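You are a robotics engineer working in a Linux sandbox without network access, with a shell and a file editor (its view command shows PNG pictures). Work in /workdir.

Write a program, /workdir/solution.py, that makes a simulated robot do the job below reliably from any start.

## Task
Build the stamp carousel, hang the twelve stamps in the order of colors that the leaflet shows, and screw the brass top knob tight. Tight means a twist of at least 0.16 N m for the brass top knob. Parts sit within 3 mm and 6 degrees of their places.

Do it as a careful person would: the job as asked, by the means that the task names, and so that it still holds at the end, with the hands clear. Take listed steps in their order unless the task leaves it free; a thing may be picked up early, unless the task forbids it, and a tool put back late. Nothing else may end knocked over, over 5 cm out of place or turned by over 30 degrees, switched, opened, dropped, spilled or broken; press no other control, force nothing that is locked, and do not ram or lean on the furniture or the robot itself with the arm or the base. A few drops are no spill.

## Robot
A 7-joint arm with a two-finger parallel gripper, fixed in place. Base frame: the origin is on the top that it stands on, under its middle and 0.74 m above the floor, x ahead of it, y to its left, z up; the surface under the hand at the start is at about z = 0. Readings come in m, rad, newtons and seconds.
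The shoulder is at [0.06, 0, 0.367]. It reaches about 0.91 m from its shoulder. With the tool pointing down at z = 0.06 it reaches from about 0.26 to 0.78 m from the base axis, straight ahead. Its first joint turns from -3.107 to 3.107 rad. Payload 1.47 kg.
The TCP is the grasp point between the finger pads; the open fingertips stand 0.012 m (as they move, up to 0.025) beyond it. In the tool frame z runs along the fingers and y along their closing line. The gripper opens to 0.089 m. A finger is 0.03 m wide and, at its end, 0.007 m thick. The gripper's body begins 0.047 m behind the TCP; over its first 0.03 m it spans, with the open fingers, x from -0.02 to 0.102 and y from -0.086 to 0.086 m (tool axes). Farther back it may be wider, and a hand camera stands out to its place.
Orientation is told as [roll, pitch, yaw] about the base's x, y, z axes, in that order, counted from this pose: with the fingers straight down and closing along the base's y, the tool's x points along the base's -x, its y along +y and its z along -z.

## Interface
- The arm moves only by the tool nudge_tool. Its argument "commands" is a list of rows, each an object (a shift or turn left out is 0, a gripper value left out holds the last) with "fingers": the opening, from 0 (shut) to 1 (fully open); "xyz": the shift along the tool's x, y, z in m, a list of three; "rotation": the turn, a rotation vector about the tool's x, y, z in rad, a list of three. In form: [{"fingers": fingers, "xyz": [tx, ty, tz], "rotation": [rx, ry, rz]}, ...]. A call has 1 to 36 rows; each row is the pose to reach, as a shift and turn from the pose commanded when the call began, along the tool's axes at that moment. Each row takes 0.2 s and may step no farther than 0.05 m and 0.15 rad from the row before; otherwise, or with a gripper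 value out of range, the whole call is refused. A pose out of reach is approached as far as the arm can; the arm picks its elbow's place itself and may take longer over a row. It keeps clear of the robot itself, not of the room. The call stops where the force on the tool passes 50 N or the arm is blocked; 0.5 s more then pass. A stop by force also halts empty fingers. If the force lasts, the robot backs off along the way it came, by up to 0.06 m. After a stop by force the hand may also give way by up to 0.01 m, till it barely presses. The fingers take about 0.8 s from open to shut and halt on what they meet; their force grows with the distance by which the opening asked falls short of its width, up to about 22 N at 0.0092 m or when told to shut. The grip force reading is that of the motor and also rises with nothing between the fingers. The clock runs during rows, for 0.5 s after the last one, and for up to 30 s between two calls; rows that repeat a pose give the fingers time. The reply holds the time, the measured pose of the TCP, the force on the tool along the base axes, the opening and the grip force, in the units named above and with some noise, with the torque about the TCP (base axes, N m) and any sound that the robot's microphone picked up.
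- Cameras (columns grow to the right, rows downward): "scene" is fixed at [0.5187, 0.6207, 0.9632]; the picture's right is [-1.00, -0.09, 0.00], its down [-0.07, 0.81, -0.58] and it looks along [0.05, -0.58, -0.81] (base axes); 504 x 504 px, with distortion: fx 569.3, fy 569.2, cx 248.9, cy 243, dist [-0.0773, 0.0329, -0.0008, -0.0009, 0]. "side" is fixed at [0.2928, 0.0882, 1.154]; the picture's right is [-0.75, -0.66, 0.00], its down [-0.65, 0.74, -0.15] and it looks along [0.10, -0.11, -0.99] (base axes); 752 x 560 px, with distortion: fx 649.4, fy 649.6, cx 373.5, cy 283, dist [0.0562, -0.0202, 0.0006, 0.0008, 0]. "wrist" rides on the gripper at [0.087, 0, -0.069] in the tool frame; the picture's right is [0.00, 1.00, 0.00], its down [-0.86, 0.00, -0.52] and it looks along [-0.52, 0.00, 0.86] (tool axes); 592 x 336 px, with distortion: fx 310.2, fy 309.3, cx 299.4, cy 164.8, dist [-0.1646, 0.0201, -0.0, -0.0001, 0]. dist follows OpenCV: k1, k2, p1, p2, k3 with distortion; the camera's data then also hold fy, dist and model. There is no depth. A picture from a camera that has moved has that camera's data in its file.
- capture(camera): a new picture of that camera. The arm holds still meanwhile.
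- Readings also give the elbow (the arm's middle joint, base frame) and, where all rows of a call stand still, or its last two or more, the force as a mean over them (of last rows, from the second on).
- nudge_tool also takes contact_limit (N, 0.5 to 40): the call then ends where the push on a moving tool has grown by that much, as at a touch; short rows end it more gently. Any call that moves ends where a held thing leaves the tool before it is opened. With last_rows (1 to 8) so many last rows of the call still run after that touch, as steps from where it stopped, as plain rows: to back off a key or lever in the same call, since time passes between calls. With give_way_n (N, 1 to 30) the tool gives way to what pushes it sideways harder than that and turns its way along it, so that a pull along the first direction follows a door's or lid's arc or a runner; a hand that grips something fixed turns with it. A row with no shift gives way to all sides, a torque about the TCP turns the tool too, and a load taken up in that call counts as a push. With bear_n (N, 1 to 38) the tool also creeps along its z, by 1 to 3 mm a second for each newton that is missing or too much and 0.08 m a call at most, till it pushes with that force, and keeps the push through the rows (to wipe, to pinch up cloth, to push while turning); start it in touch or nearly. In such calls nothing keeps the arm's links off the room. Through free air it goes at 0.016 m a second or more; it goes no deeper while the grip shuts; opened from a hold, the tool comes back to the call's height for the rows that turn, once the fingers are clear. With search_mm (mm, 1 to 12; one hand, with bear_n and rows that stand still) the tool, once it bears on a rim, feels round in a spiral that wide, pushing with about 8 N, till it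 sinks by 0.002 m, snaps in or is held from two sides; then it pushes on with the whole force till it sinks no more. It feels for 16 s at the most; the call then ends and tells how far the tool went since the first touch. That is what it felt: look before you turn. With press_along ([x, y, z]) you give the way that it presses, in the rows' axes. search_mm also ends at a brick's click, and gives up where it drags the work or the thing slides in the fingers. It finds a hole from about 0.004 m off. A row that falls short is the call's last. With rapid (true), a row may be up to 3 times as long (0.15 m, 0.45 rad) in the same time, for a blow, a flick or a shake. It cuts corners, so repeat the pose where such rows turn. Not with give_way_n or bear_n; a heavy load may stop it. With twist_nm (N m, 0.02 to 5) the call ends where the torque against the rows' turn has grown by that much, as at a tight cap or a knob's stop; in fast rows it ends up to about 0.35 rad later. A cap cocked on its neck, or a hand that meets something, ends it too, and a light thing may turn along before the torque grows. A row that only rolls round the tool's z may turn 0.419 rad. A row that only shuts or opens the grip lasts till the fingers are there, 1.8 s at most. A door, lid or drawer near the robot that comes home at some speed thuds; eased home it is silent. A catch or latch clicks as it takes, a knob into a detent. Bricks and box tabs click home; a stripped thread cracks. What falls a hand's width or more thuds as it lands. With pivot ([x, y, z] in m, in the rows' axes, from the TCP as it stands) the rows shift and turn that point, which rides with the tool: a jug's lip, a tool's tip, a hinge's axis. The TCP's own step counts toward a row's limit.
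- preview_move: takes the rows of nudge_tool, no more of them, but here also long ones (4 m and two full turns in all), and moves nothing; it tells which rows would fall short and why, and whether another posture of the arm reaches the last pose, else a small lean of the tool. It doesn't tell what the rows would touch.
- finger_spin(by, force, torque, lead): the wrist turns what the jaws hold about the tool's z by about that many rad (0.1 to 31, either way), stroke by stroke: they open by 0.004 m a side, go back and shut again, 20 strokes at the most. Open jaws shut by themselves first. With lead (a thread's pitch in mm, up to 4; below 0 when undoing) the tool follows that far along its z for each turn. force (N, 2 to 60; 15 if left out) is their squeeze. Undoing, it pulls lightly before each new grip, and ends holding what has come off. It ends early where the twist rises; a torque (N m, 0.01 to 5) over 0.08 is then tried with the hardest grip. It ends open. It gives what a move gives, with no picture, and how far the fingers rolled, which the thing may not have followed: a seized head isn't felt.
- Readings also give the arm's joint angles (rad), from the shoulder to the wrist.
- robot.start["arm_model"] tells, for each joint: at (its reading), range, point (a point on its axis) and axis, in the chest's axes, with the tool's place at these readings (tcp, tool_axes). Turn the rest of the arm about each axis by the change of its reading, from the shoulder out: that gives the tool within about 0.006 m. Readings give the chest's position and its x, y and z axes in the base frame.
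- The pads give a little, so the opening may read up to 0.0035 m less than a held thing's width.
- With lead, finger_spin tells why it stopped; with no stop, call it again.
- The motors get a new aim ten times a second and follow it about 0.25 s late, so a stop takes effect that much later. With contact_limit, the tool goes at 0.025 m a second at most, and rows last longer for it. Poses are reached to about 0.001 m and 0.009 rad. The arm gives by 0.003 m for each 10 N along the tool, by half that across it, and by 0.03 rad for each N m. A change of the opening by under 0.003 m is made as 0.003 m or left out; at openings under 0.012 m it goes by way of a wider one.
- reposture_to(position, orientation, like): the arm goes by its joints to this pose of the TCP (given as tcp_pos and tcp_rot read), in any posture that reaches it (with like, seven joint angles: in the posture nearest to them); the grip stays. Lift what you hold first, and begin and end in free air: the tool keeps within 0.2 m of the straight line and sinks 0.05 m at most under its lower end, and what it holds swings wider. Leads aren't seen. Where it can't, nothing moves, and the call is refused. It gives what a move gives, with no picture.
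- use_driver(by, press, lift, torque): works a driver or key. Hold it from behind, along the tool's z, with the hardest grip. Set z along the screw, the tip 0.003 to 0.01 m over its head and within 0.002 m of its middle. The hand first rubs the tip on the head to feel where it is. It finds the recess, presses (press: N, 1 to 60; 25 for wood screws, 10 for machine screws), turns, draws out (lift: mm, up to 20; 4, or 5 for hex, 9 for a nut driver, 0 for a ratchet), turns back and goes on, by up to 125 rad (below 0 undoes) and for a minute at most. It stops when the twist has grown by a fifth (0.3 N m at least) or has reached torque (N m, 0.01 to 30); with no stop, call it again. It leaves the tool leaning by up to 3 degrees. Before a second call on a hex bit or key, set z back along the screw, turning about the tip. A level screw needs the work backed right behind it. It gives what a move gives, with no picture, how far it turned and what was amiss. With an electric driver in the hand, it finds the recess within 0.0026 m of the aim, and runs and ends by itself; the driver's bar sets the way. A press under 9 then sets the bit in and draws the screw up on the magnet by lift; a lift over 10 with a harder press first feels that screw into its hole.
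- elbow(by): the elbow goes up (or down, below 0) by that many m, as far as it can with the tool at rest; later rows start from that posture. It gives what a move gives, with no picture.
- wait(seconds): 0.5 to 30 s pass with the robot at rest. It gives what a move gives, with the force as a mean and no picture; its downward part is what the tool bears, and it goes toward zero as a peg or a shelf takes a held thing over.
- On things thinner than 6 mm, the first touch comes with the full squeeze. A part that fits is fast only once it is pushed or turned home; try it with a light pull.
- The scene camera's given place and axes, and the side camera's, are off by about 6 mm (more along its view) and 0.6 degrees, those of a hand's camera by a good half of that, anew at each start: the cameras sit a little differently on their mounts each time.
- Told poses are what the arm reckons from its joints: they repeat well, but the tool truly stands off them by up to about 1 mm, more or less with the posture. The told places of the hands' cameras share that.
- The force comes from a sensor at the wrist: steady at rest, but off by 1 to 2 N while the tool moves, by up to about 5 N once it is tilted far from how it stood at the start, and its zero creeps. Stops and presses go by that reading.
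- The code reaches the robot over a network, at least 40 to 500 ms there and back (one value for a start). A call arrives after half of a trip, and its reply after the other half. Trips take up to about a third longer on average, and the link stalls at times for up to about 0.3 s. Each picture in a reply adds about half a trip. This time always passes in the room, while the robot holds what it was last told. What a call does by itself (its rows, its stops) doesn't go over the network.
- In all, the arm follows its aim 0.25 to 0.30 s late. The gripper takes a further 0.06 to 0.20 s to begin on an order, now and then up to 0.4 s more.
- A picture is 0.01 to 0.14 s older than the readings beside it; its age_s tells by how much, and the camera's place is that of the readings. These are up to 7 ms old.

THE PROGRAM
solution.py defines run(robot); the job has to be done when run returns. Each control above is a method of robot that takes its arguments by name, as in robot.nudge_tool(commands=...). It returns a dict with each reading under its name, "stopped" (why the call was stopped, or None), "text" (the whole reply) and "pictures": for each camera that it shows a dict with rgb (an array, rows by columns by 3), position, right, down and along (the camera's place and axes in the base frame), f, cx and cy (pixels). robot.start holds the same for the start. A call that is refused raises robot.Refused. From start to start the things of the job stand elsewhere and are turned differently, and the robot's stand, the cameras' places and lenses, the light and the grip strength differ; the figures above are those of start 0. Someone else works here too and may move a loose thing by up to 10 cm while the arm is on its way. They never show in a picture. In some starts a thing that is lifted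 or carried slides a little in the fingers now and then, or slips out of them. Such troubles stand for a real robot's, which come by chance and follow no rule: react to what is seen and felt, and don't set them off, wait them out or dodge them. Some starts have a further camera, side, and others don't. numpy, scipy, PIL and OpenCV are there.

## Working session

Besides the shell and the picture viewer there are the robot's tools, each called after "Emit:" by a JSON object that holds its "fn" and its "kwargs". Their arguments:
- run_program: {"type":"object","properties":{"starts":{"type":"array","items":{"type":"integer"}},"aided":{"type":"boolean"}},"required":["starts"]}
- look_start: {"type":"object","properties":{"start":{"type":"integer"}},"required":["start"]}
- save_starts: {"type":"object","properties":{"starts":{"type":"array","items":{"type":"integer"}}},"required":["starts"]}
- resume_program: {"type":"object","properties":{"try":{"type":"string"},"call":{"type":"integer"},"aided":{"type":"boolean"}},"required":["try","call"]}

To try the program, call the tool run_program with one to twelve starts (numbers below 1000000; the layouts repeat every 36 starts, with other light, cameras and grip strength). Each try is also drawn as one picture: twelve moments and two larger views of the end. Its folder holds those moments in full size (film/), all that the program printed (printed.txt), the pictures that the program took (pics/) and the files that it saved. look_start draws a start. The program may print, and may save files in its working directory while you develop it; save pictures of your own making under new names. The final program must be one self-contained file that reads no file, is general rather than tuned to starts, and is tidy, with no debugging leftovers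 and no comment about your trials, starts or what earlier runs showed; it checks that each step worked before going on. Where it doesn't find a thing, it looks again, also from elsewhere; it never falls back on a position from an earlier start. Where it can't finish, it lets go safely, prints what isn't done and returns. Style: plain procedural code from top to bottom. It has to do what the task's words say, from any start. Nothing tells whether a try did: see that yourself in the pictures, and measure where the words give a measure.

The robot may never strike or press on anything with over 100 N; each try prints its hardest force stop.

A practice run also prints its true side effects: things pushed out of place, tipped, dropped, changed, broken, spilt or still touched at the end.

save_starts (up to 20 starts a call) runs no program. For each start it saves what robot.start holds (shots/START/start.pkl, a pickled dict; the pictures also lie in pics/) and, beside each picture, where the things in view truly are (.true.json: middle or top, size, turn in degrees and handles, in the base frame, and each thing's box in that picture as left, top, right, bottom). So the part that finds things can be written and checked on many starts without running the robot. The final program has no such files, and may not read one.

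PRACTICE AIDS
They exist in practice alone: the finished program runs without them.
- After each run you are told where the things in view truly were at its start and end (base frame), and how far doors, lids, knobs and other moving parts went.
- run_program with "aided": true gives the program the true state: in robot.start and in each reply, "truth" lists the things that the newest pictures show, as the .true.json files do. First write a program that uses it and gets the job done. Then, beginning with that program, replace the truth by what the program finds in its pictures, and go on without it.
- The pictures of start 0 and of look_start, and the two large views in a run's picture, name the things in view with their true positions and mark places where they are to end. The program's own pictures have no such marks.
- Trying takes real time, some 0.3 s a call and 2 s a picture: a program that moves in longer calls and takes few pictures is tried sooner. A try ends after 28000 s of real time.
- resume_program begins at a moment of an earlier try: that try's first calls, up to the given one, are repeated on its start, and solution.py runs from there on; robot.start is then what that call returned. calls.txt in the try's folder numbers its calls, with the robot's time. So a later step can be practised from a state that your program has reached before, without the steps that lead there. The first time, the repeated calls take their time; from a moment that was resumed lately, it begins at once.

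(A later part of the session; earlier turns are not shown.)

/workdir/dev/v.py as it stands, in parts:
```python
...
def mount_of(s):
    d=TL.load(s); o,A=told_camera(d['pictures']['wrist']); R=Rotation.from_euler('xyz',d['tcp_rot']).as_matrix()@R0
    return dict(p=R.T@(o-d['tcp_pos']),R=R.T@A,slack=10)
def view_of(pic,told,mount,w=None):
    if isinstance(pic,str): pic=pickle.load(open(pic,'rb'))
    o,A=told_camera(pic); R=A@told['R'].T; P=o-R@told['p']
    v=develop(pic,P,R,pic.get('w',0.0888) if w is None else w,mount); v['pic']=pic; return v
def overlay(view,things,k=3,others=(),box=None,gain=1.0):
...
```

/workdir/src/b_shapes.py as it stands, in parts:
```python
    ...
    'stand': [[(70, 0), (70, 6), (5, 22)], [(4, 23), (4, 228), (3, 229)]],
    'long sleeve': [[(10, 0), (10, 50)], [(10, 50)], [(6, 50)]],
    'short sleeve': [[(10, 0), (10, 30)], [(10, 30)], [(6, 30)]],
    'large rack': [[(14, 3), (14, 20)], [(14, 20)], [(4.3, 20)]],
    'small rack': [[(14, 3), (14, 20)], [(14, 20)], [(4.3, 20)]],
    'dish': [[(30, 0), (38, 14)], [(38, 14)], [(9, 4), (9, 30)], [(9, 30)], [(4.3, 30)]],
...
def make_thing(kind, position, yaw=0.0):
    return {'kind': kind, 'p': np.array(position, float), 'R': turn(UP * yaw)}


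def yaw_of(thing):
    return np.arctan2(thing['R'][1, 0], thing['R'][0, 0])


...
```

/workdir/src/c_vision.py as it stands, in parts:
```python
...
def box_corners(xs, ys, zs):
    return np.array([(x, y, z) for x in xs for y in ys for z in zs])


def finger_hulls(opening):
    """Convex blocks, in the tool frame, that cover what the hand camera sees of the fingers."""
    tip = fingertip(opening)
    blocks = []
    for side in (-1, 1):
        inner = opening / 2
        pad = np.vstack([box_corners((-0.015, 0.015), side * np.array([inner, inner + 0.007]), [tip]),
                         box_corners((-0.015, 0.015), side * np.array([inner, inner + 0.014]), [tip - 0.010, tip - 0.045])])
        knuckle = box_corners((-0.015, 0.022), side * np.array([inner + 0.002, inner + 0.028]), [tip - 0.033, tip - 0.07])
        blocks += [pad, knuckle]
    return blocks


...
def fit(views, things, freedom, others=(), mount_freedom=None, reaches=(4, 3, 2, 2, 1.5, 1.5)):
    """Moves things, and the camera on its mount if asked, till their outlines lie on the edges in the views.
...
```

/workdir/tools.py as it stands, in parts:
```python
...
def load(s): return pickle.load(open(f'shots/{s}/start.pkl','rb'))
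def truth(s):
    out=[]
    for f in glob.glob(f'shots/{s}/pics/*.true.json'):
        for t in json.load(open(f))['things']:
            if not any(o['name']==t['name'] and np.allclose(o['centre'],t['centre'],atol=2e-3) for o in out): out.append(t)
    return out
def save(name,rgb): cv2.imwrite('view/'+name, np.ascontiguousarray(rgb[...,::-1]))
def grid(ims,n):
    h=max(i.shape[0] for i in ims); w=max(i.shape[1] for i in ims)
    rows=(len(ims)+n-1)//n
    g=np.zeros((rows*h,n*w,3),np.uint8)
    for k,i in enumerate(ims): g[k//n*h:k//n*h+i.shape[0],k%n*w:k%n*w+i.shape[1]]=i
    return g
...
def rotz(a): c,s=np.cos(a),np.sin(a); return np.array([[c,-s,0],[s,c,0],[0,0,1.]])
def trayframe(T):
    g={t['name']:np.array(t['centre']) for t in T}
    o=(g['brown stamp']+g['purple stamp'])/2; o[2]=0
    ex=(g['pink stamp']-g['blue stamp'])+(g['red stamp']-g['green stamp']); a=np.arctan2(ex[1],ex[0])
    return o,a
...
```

View /workdir/view/a.png

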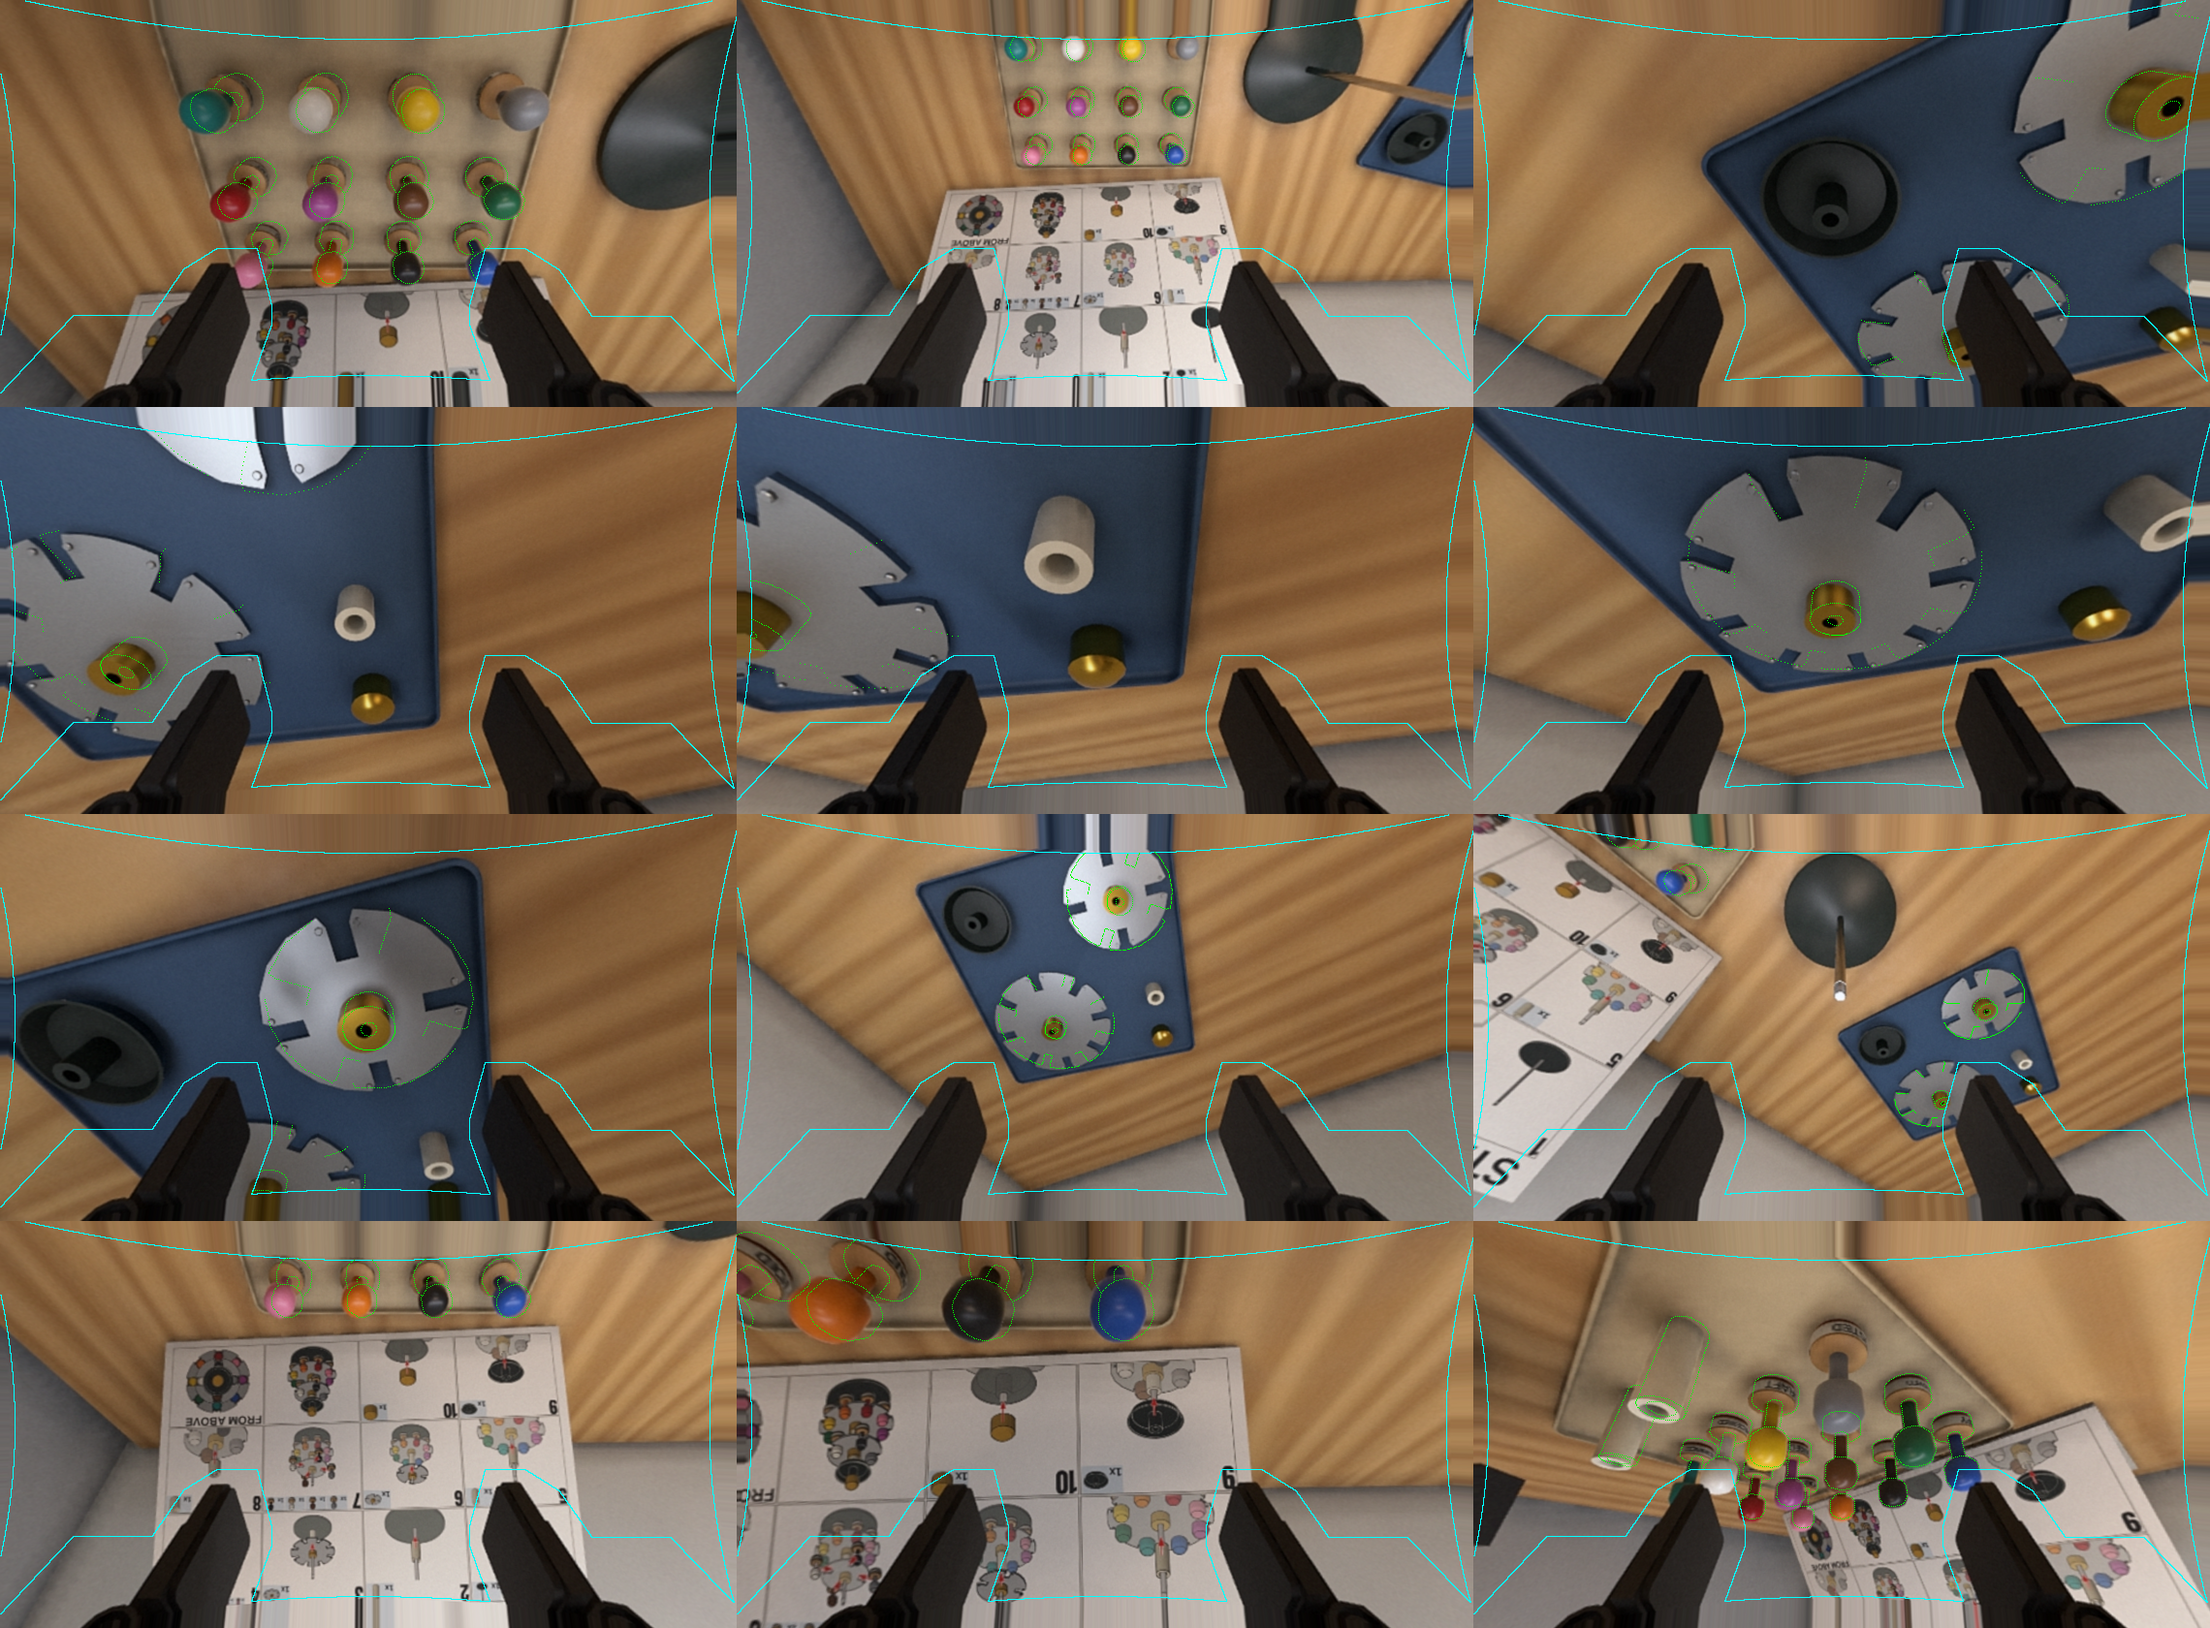

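```bash
cd /workdir && python - <<'EOF'
import re
s=open('src/c_vision.py').read()
s=s.replace("knuckle = box_corners((-0.015, 0.022), side * np.array([inner + 0.002, inner + 0.028]), [tip - 0.033, tip - 0.07])","knuckle = box_corners((-0.015, 0.016), side * np.array([inner + 0.002, inner + 0.028]), [tip - 0.037, tip - 0.06])")
open('src/c_vision.py','w').write(s)
EOF
cat > dev/t1.py <<'EOF'
exec(open('/workdir/dev/v.py').read())
import time
told=mount_of(0); mount=dict(told); mount['slack']=6
names=['003_start0/'+n for n in 'tray tray_high dish short knob large small mat stand all p9'.split()]+['004_start0/'+n for n in 'grey dish knob short'.split()]+['006_start0/'+n for n in 's_above r_above s_open'.split()]
V={n:view_of('runs/'+n+'.pkl',told,mount) for n in names}
T=TL.truth(0); things=[]
for t in T:
    c=t['centre']
    if 'rack' in t['name']: things.append(make_thing(t['name'].replace(' stamp',''),[c[0],c[1],.004],np.radians(t['yaw'])))
    elif 'stamp' in t['name']: things.append(make_thing('stamp',[c[0],c[1],.004]))
    elif 'sleeve' in t['name']: things.append(make_thing('long sleeve',[c[0],c[1],.004]))
    else: continue
    things[-1]['name']=t['name']; things[-1]['true']=things[-1]['p'].copy(); print(t['name'],t['size'])
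o,a=TL.trayframe(T); things.append(make_thing('stamp',o+TL.rotz(a)@[-.093,-.062,.004]))
L=[t for t in things if t['kind']=='large rack'][0]
for k,d in (('knob',(-.054,-.15)),('short sleeve',(.016,-.15)),('dish',(.157,.032))): things.append(make_thing(k,L['p']+L['R']@[*d,0]))
t0=time.time()
fit(list(V.values()),things,XYA*[.1,.1,1,1,1,.1],things,MF,reaches=(7,7,6,5,4,3,2,2,1.5,1.5)); print(time.time()-t0)
print(mount['p']-told['p'],Rotation.from_matrix(told['R'].T@mount['R']).as_rotvec())
for t in things: print(t.get('name',t['kind']),t['p'],(t['p']-t.get('true',t['p']))*1e3,round(t['match'],2),np.degrees(yaw_of(t)))
pickle.dump((told,mount,things),open('dev/cal0.pkl','wb'))
g=lambda k:[t for t in things if t['kind']==k]
ims=[overlay(V['004_start0/grey'],things[-4:-3],5,things,'auto',1.3),overlay(V['004_start0/dish'],g('dish'),5,things,'auto',2.5),overlay(V['003_start0/dish'],g('dish'),5,things,'auto',2.5),overlay(V['004_start0/knob'],g('knob'),7,things,'auto',2),overlay(V['003_start0/knob'],g('knob'),7,things,'auto',2),overlay(V['003_start0/knob'],g('short sleeve'),6,things,'auto',1.3)]
TL.save('a.png',TL.grid(ims,3))
ims=[overlay(V['003_start0/large'],g('large rack'),3,things,'auto',1.3),overlay(V['003_start0/small'],g('small rack'),4,things,'auto',1.),overlay(V['006_start0/s_open'],things[:11],3,things,(400,80,760,400),1.5),overlay(V['006_start0/r_above'],g('large rack'),3,things,'auto',1.3)]
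TL.save('b.png',TL.grid(ims,2))
EOF
python dev/t1.py
```

```text
long sleeve [0.02, 0.02, 0.05]
large stamp rack [0.159, 0.159, 0.02]
red stamp [0.03, 0.03, 0.056]
orange stamp [0.03, 0.03, 0.056]
yellow stamp [0.03, 0.03, 0.056]
green stamp [0.03, 0.03, 0.056]
teal stamp [0.03, 0.03, 0.056]
blue stamp [0.03, 0.03, 0.056]
purple stamp [0.03, 0.03, 0.056]
pink stamp [0.03, 0.03, 0.056]
long sleeve [0.02, 0.02, 0.05]
small stamp rack [0.115, 0.115, 0.02]
black stamp [0.03, 0.03, 0.056]
white stamp [0.03, 0.03, 0.056]
brown stamp [0.03, 0.03, 0.056]
10.925981283187866
[-0.0025  0.0007  0.0039] [-0.0003  0.0042  0.0092]
long sleeve [ 0.2291 -0.0874  0.004 ] [ 0.0981 -1.4202  0.    ] 0.71 0.6128304104998232
large stamp rack [0.7585 0.171  0.004 ] [ 2.5031 -0.9746  0.    ] 0.54 -149.2889513074346
red stamp [ 0.2199 -0.2705  0.004 ] [-0.069  -2.5114  0.    ] 0.71 0.04733160967192306
orange stamp [ 0.3083 -0.2721  0.004 ] [ 0.2941 -3.1025  0.    ] 0.62 0.18296809148546853
yellow stamp [ 0.2658 -0.1393  0.004 ] [-0.1807 -2.2576  0.    ] 0.65 0.19290606371473779
green stamp [ 0.3541 -0.1406  0.004 ] [ 0.1154 -2.6288  0.    ] 0.68 -0.1932196771786028
teal stamp [ 0.1765 -0.226   0.004 ] [-0.4738 -3.0305  0.    ] 0.59 0.004540064393159803
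blue stamp [ 0.3974 -0.185   0.004 ] [ 0.414  -3.0312  0.    ] 0.72 0.10427395939889986
purple stamp [ 0.2647 -0.2275  0.004 ] [-0.3359 -3.4776  0.    ] 0.65 -0.07312929481685404
pink stamp [ 0.2634 -0.3159  0.004 ] [-0.5506 -3.9214  0.    ] 0.63 -0.030976621131200293
long sleeve [ 0.1717 -0.1439  0.004 ] [-0.3266 -1.9038  0.    ] 0.85 -0.09728394214483867
small stamp rack [0.5723 0.2031 0.004 ] [ 1.3133 -0.8853  0.    ] 0.57 -149.18258222461535
black stamp [ 0.3526 -0.2285  0.004 ] [ 0.6477 -2.5221  0.    ] 0.69 -0.05329163811529442
white stamp [ 0.2213 -0.1824  0.004 ] [ 0.2502 -2.3586  0.    ] 0.63 -0.005746021864941991
brown stamp [ 0.3093 -0.1838  0.004 ] [ 0.3149 -2.7714  0.    ] 0.63 -0.014408483573783309
stamp [ 0.3102 -0.0957  0.004 ] [0. 0. 0.] 0.37 -0.6610851179592446
knob [0.7274 0.3231 0.004 ] [0. 0. 0.] 0.45 -0.03515800792696255
short sleeve [0.6679 0.2921 0.004 ] [0. 0. 0.] 0.09 -0.1491968752881078
dish [0.6387 0.0633 0.004 ] [0. 0. 0.] 0.29 -0.34276547022174053
```

View /workdir/view/a.png

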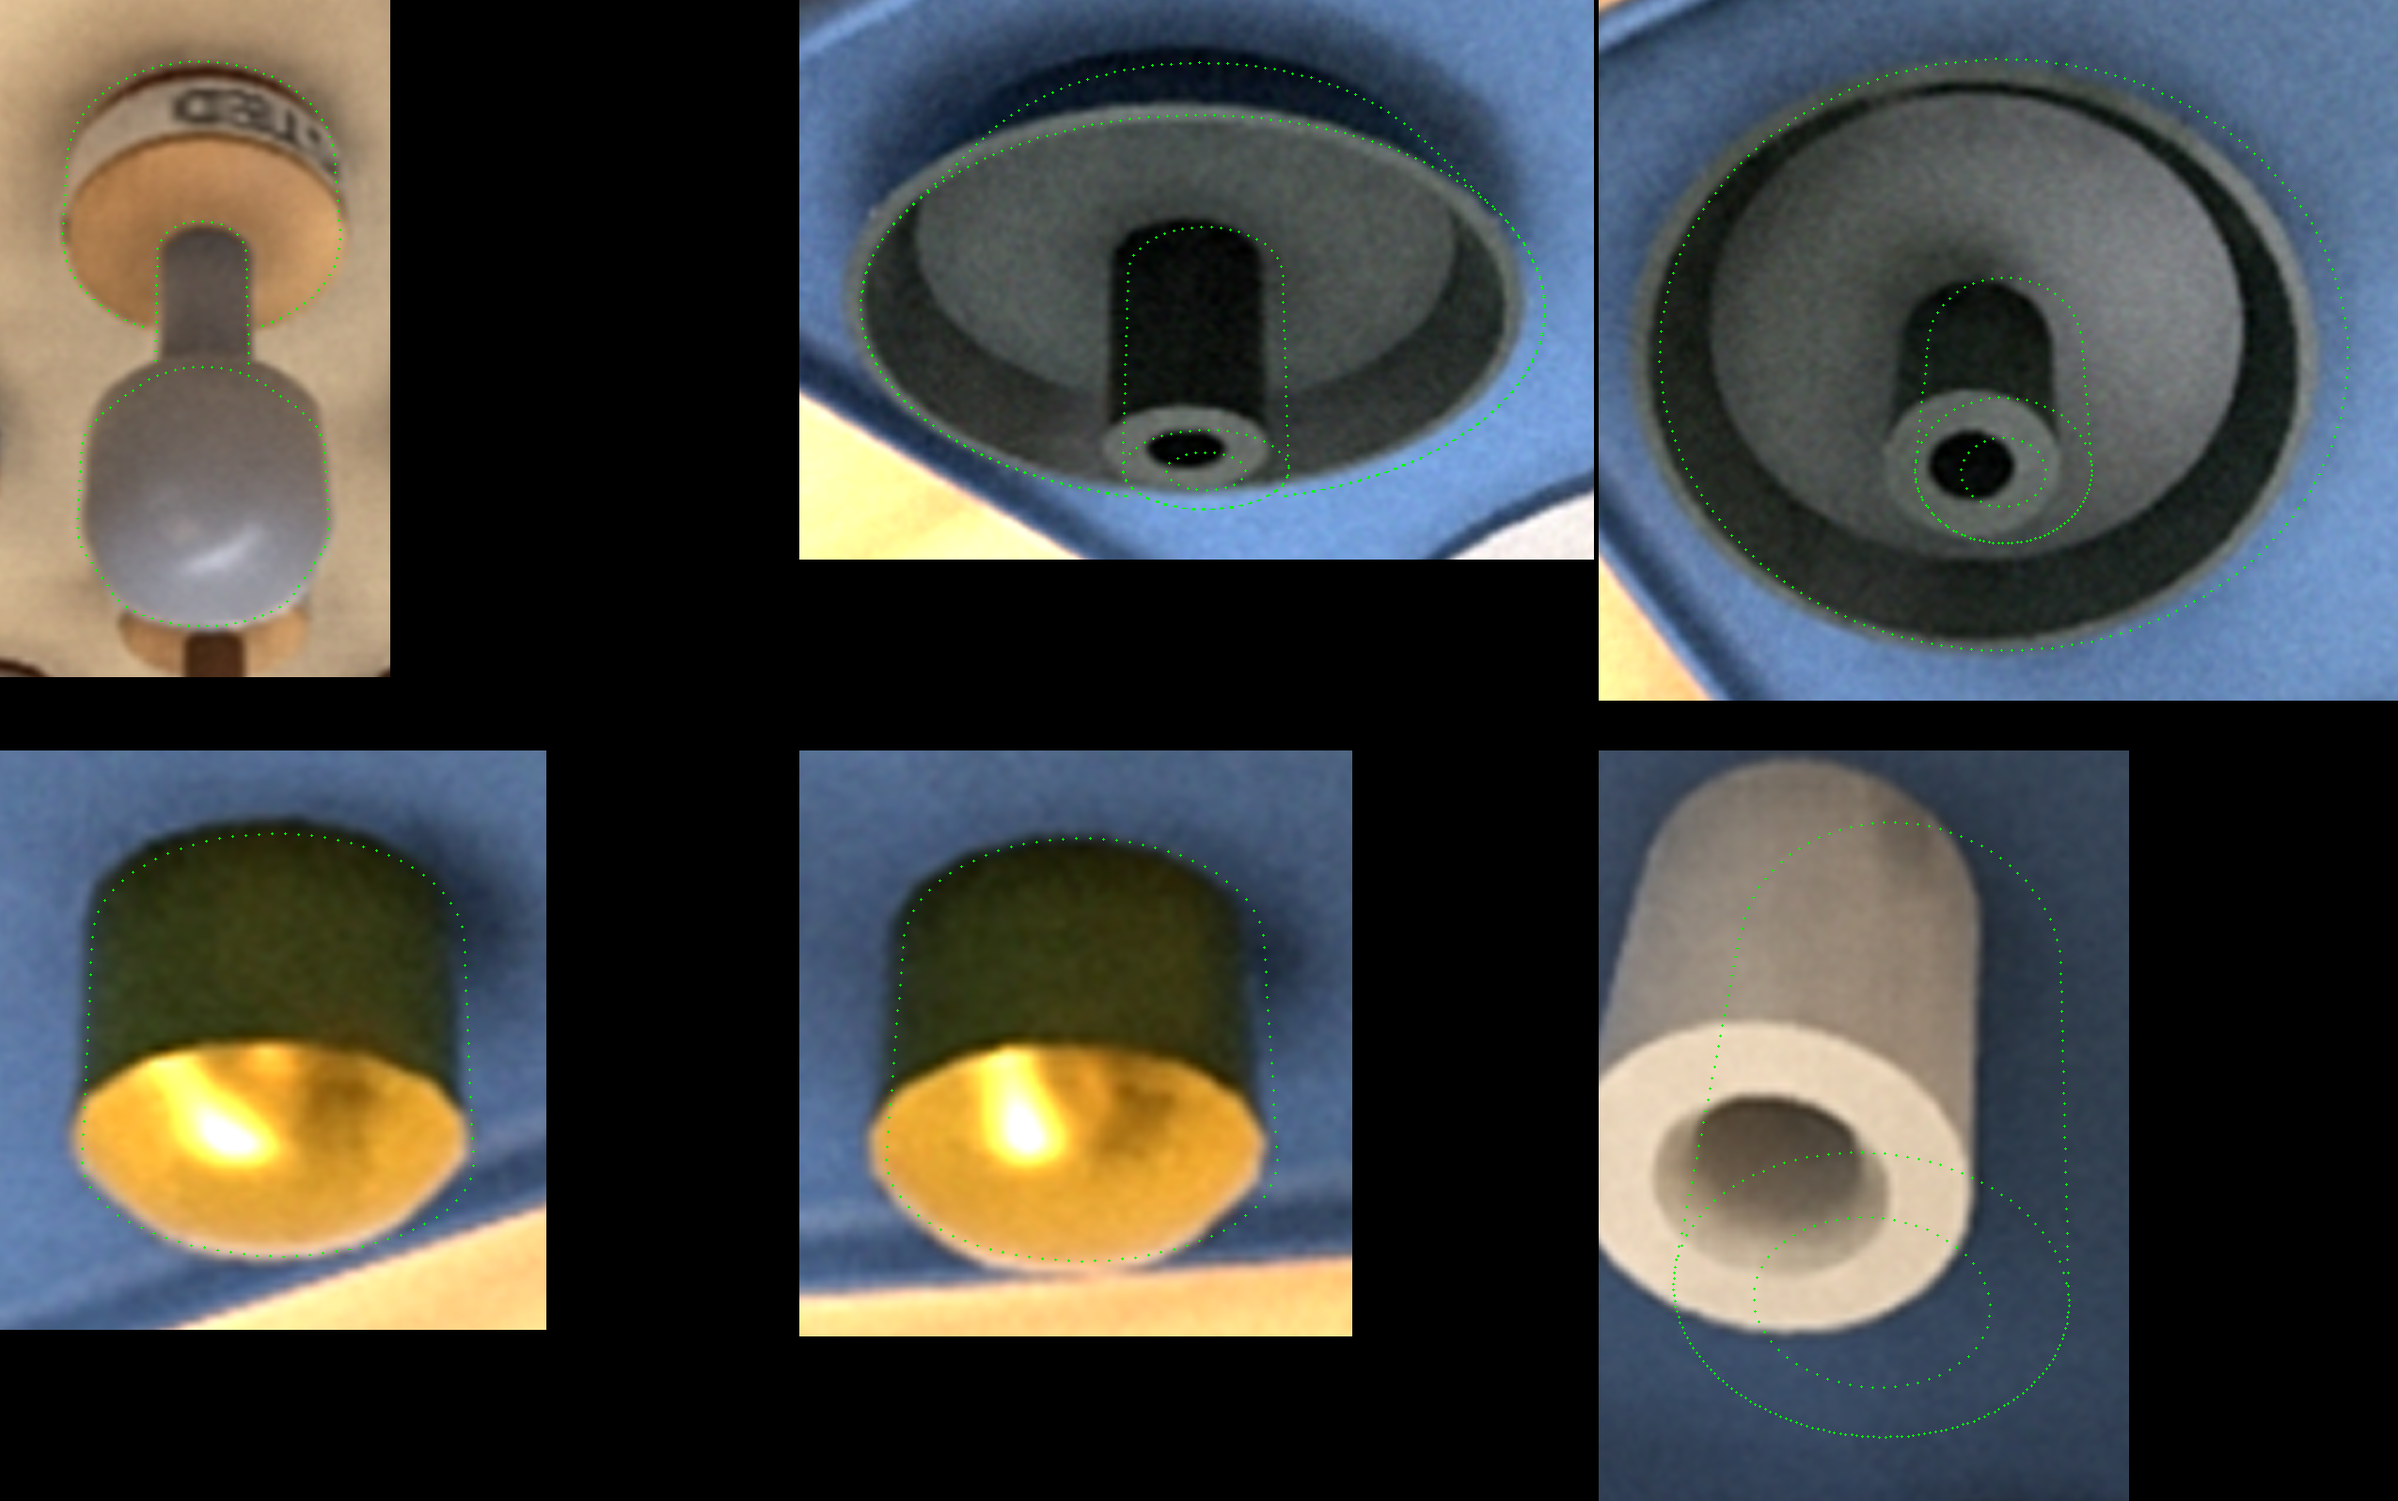

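View /workdir/view/b.png

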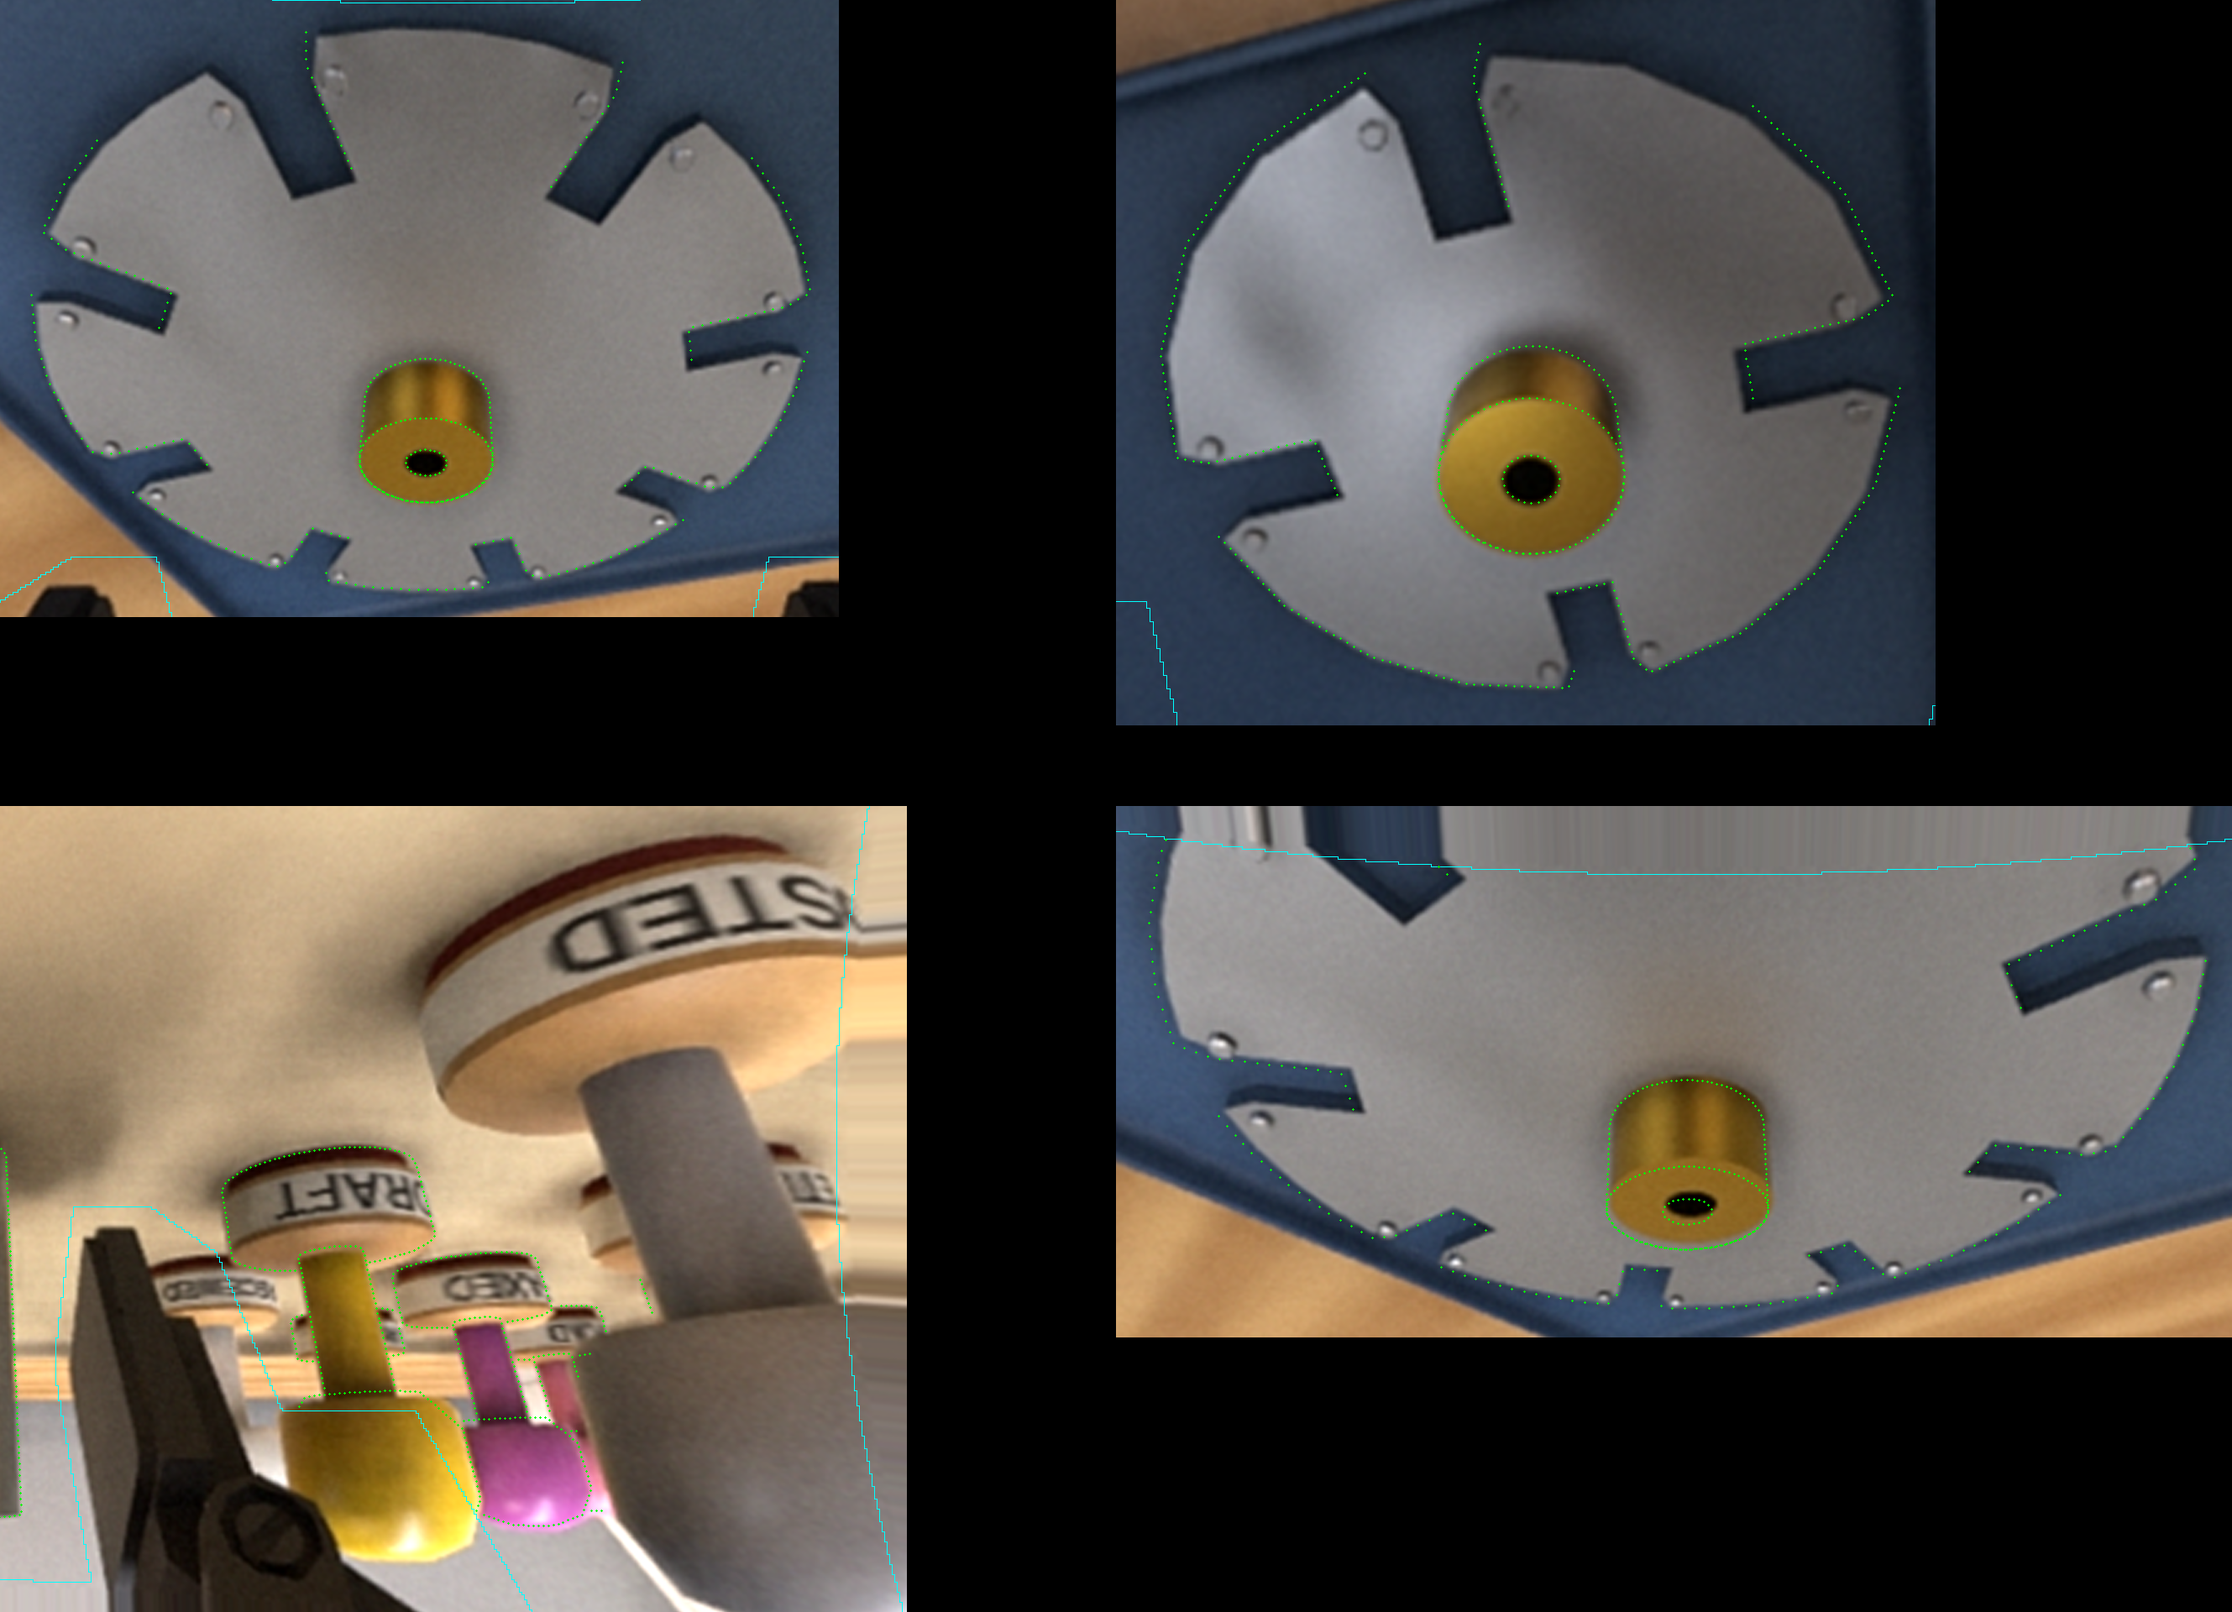

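```bash
cd /workdir && cat runs/006_start0/calls.txt | tail -8 | cut -c1-200; python - <<'EOF'
from tools import *
np.set_printoptions(precision=4,suppress=True,linewidth=200)
d=load(0); print(d.keys()); print(d['arm_model']); print(d['text'])
EOF
tail -30 runs/006_start0/printed.txt | cut -c1-330
```

```text
59 80.7 s nudge_tool
60 84.8 s nudge_tool
61 84.9 s capture
62 85.1 s capture
63 86.3 s nudge_tool
64 87.4 s nudge_tool
65 87.5 s capture
66 88.9 s nudge_tool
dict_keys(['stopped', 'text', 'time', 'tcp_pos', 'tcp_rot', 'contact_force', 'moment', 'gripper_width', 'gripper_force', 'joint angles', 'elbow', 'chest position', 'chest axes', 'pictures', 'arm_model'])
{'at': [0.84474, -0.33388, -0.17139, 2.61363, -0.07435, 0.85853, -2.41117], 'range': [[-3.05433, 3.05433], [-2.02458, 2.05949], [-3.05433, 3.05433], [-0.05236, 3.15905], [-3.05433, 3.05433], [-1.65806, 3.10669], [-3.05433, 3.05433]], 'point': [[0.06, 0.0, 0.0], [0.06, 0.0, 0.0], [-0.0038, -0.0718, 0.2768], [0.0354, -0.0412, 0.2938], [0.2699, 0.1613, 0.1285], [0.2699, 0.1613, 0.1285], [0.3265, 0.2121, 0.0315]], 'axis': [[0.0, 0.0, 1.0], [-0.7478, 0.6639, 0.0], [-0.2176, -0.2451, 0.9448], [-0.6298, 0.7747, 0.0559], [0.5636, 0.5054, -0.6534], [-0.6678, 0.7444, -0.0003], [0.0004, -0.0001, -1.0]], 'slides': [False, False, False, False, False, False, False], 'tcp': [0.3265, 0.212, -0.1183], 'tool_axes': [[-1.0, -0.0008, -0.0004], [-0.0008, 1.0, -0.0001], [0.0004, -0.0001, -1.0]]}
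time: 0.0
tcp_pos: [0.3263, 0.2122, 0.2488]
tcp_rot: [0.0, 0.0, 0.0]
contact_force: [0.0, 0.0, 0.0]
moment: [0.0, 0.0, 0.0]
gripper_width: 0.0888
gripper_force: 0.1
joint angles: [0.845, -0.333, -0.171, 2.613, -0.075, 0.859, -2.412]
elbow: [0.0351, -0.0409, 0.6611]
chest position: [-0.0001, 0.0001, 0.3671]
chest axes: [[1.0, 0.0, 0.0], [0.0, 1.0, 0.0], [0.0, 0.0, 1.0]]
go P [0.3004 0.0495 0.3295] e [-0.1 -0.5 -0.5] [ 0.0028  0.001  -0.0013] F [0.1, 0.1, 0.2] M [-0.01, 0.01, 0.01] w 0.0888 0.0 t 12.8 q [0.393, -0.838, -0.009, 2.714, -0.213, 1.279, -1.466] []
go P [ 0.2346 -0.0813  0.2948] e [ 0.5486 -0.2123 -0.0325] [ 0.0013 -0.0013 -0.0018] F [0.1, 0.1, 0.1] M [0.0, 0.0, 0.0] w 0.04 0.0 t 15.6 q [-0.065, -0.62, 0.112, 2.712, -0.34, 1.513, -0.656] []
go P [ 0.2342 -0.0813  0.0943] e [ 0.1486 -0.2123 -0.5325] [-0.0001  0.0001  0.0022] F [-0.1, 0.2, 0.0] M [-0.01, -0.02, 0.03] w 0.04 0.0 t 17.8 q [-0.157, 0.061, 0.098, 2.861, -0.658, 0.777, -0.225] []
go P [ 0.2346 -0.0816  0.044 ] e [ 0.5486 -0.5123 -0.8325] [-0.0008  0.0008  0.0022] F [0.3, 0.1, -0.2] M [-0.03, 0.04, 0.0] w 0.04 0.1 t 19.4 q [-0.147, 0.316, 0.038, 2.789, -0.855, 0.644, -0.033] []
grip P [ 0.2348 -0.0815  0.0442] e [ 0.7486 -0.4123 -0.6325] [-0.0001  0.0001  0.0022] F [0.0, 0.1, 0.2] M [0.0, -0.02, 0.02] w 0.02 21.7 t 20.7 q [-0.147, 0.316, 0.038, 2.789, -0.855, 0.644, -0.035] ['mean force: [0.12, 0.0, 0.08]']
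go P [ 0.2336 -0.0806  0.2948] e [-0.4514  0.4877 -0.0325] [ 0.0025 -0.0002  0.002 ] F [0.1, 0.2, -0.4] M [-0.04, 0.02, 0.01] w 0.02 21.5 t 23.3 q [-0.089, -0.627, 0.136, 2.716, -0.33, 1.51, -0.672] []
go P [0.4411 0.0055 0.2896] e [ 0.1     0.4539 -0.2325] [-0.0021  0.     -0.0002] F [0.0, 0.0, -0.4] M [-0.03, -0.02, 0.01] w 0.02 21.9 t 25.8 q [0.056, -0.117, 0.267, 2.339, -0.592, 1.199, -0.951] []
go P [0.4415 0.0058 0.274 ] e [0.5    0.7539 0.1675] [-0.0021  0.     -0.0012] F [0.1, -0.1, -0.2] M [0.0, 0.0, 0.0] w 0.02 22.2 t 26.8 q [0.054, -0.089, 0.267, 2.354, -0.609, 1.164, -0.92] []
go P [0.4418 0.0046 0.2403] e [ 0.8    -0.4461  0.4675] [-0.0021 -0.0033 -0.0009] F [2.5, -0.8, 0.1] M [-0.01, -0.05, 0.01] w 0.02 21.2 t 29.5 q [0.049, -0.024, 0.264, 2.389, -0.658, 1.089, -0.848] []
go P [0.4418 0.0046 0.1401] e [ 0.8    -0.4461  0.1793] [-0.0031  0.     -0.0012] F [1.3, -1.8, -0.4] M [-0.03, -0.04, 0.01] w 0.02 21.8 t 34.2 q [0.054, 0.237, 0.229, 2.405, -0.853, 0.913, -0.607] []
go P [0.4418 0.0049 0.0623] e [0. 0. 0.] [0. 0. 0.] F [0.4, -0.3, 1.0] M [-0.03, -0.02, 0.02] w 0.02 22.0 t 38.4 q [0.089, 0.478, 0.168, 2.346, -1.028, 0.812, -0.414] ["stopped in row 18: the force on the tool changed by as much as was asked; the commanded pose now lies on the row's line, as far along as the tool got"]
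grip P [0.4418 0.0049 0.0622] e [ 0.   0.  -0.1] [ 0.002 -0.     0.   ] F [0.0, 0.2, 0.2] M [-0.01, -0.01, 0.01] w 0.04 0.0 t 39.9 q [0.089, 0.478, 0.168, 2.346, -1.028, 0.81, -0.414] ['mean force: [0.05, -0.03, 0.15]']
go P [0.4411 0.0541 0.0822] e [-0.7 -0.8 -0.1] [ 0.002 -0.     0.   ] F [0.0, 0.1, -0.2] M [-0.03, -0.01, 0.03] w 0.04 0.2 t 41.7 q [0.148, 0.452, 0.243, 2.302, -0.908, 0.906, -0.428] []
go P [0.4412 0.0545 0.3021] e [-0.6 -0.4 -0.2] [ 0.002 -0.     0.   ] F [-0.2, 0.1, -0.1] M [-0.02, -0.03, 0.02] w 0.04 0.0 t 44.7 q [0.122, -0.07, 0.321, 2.243, -0.546, 1.299, -0.888] []
go P [0.667  0.2227 0.3182] e [-1.2268  0.2508  0.6326] [ 0.0057 -0.0005  0.0037] F [-0.2, 0.0, -0.2] M [0.0, -0.03, 0.03] w 0.0492 0.1 t 47.9 q [0.038, 0.319, 0.38, 1.887, -0.78, 0.506, -2.112] []
go P [0.7479 0.1735 0.0878] e [-0.3268  1.0508  0.2326] [ 0.0056 -0.0025  0.0027] F [-0.1, -0.2, 0.1] M [0.02, -0.01, 0.04] w 0.0492 0.0 t 50.5 q [0.157, 0.93, 0.056, 1.539, -1.196, 0.187, -1.772] []
go P [0.7482 0.174  0.0354] e [0. 0. 0.] [0. 0. 0.] F [0.1, -0.2, 0.6] M [0.0, 0.02, 0.04] w 0.0492 0.4 t 54.4 q [0.213, 1.065, -0.028, 1.442, -1.264, 0.127, -1.653] ["stopped in row 14: the force on the tool changed by as much as was asked; the commanded pose now lies on the row's line, as far along as the tool got"]
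go P [0.7482 0.1728 0.0379] e [ 0.  -1.2  0.5] [-0.0001 -0.001  -0.    ] F [0.0, -0.2, -0.3] M [0.02, -0.01, 0.05] w 0.0492 0.2 t 55.2 q [0.211, 1.058, -0.028, 1.447, -1.264, 0.126, -1.656] []
grip P [0.7479 0.1731 0.0375] e [-0.3 -0.9  0.1] [0. 0. 0.] F [-0.2, -0.5, -0.1] M [0.13, -0.04, 0.06] w 0.028 22.1 t 56.6 q [0.211, 1.059, -0.026, 1.447, -1.264, 0.127, -1.656] ['mean force: [-0.06, -0.17, -0.11]']
go P [0.7476 0.1735 0.087 ] e [-0.6 -0.5 -0.4] [0.0018 0.0019 0.0011] F [0.1, -0.4, -2.8] M [0.04, 0.01, 0.05] w 0.028 21.8 t 58.1 q [0.157, 0.932, 0.056, 1.539, -1.196, 0.185, -1.772] []
w P [0.7478 0.1735 0.0875] e [-0.4 -0.5  0.1] [0. 0. 0.] F [0.0, -0.4, -2.7] M [0.04, 0.0, 0.04] w 0.028 21.8 t 59.9 q [0.159, 0.93, 0.056, 1.539, -1.194, 0.187, -1.772] ['mean force: [-0.09, -0.25, -2.71]']
go P [0.6687 0.222  0.2975] e [ 0.4732 -0.4492 -0.0674] [ 0.0002  0.0039 -0.0033] F [0.3, -0.3, -2.5] M [0.03, 0.03, 0.03] w 0.028 21.9 t 62.2 q [0.061, 0.354, 0.351, 1.887, -0.834, 0.487, -2.056] []
go P [0.4402 0.0053 0.2937] e [-0.8    -0.4862  1.1326] [-0.0001 -0.0025  0.0035] F [0.2, 0.3, -2.5] M [-0.02, 0.01, -0.01] w 0.028 22.5 t 65.4 q [0.098, -0.129, 0.227, 2.339, -0.592, 1.204, -0.958] []
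go P [0.4414 0.0065 0.2681] e [0.4    0.7138 1.5326] [-0.0071  0.0016 -0.0014] F [0.0, 0.0, -2.8] M [0.01, 0.0, 0.01] w 0.028 21.5 t 66.3 q [0.096, -0.072, 0.23, 2.356, -0.621, 1.161, -0.902] []
go P [0.441  0.0059 0.261 ] e [0. 0. 0.] [0. 0. 0.] F [0.6, 0.4, -2.6] M [0.04, -0.02, 0.02] w 0.028 21.8 t 67.9 q [0.094, -0.061, 0.229, 2.367, -0.63, 1.145, -0.89] ["stopped in row 3: the force on the tool changed by as much as was asked; the commanded pose now lies on the row's line, as far along as the tool got"]
search P [0.4418 0.0067 0.1826] e [0. 0. 0.] [0. 0. 0.] F [3.6, 0.7, -1.6] M [0.0, -0.12, 0.05] w 0.028 21.9 t 80.7 q [0.089, 0.12, 0.216, 2.409, -0.759, 0.984, -0.71] ['mean force: [3.35, 0.55, -1.59]']
go P [0.442  0.0064 0.1054] e [0. 0. 0.] [0. 0. 0.] F [1.6, 0.7, -2.5] M [0.01, -0.02, 0.01] w 0.028 22.1 t 84.8 q [0.101, 0.339, 0.171, 2.388, -0.918, 0.852, -0.531] ["stopped in row 18: the force on the tool changed by as much as was asked; the commanded pose now lies on the row's line, as far along as the tool got"]
grip P [0.4408 0.0063 0.1054] e [-1.2 -0.1  0. ] [0. 0. 0.] F [-0.1, -0.1, -0.1] M [0.0, -0.01, 0.02] w 0.0484 0.0 t 86.3 q [0.101, 0.337, 0.171, 2.391, -0.918, 0.852, -0.531] ['mean force: [0.25, 0.08, -0.63]']
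go P [0.4409 0.0569 0.125 ] e [-1.1  0.5 -0.4] [0. 0. 0.] F [0.0, -0.1, -0.2] M [-0.02, 0.0, 0.02] w 0.0484 0.1 t 87.4 q [0.168, 0.323, 0.243, 2.332, -0.805, 0.955, -0.532] []
go P [0.4404 0.0559 0.2252] e [-1.6 -0.5 -0.2] [ 0.003  0.    -0.   ] F [-0.1, -0.2, -0.2] M [0.0, -0.01, 0.02] w 0.0484 0.0 t 88.9 q [0.152, 0.065, 0.283, 2.325, -0.628, 1.129, -0.75] []
```

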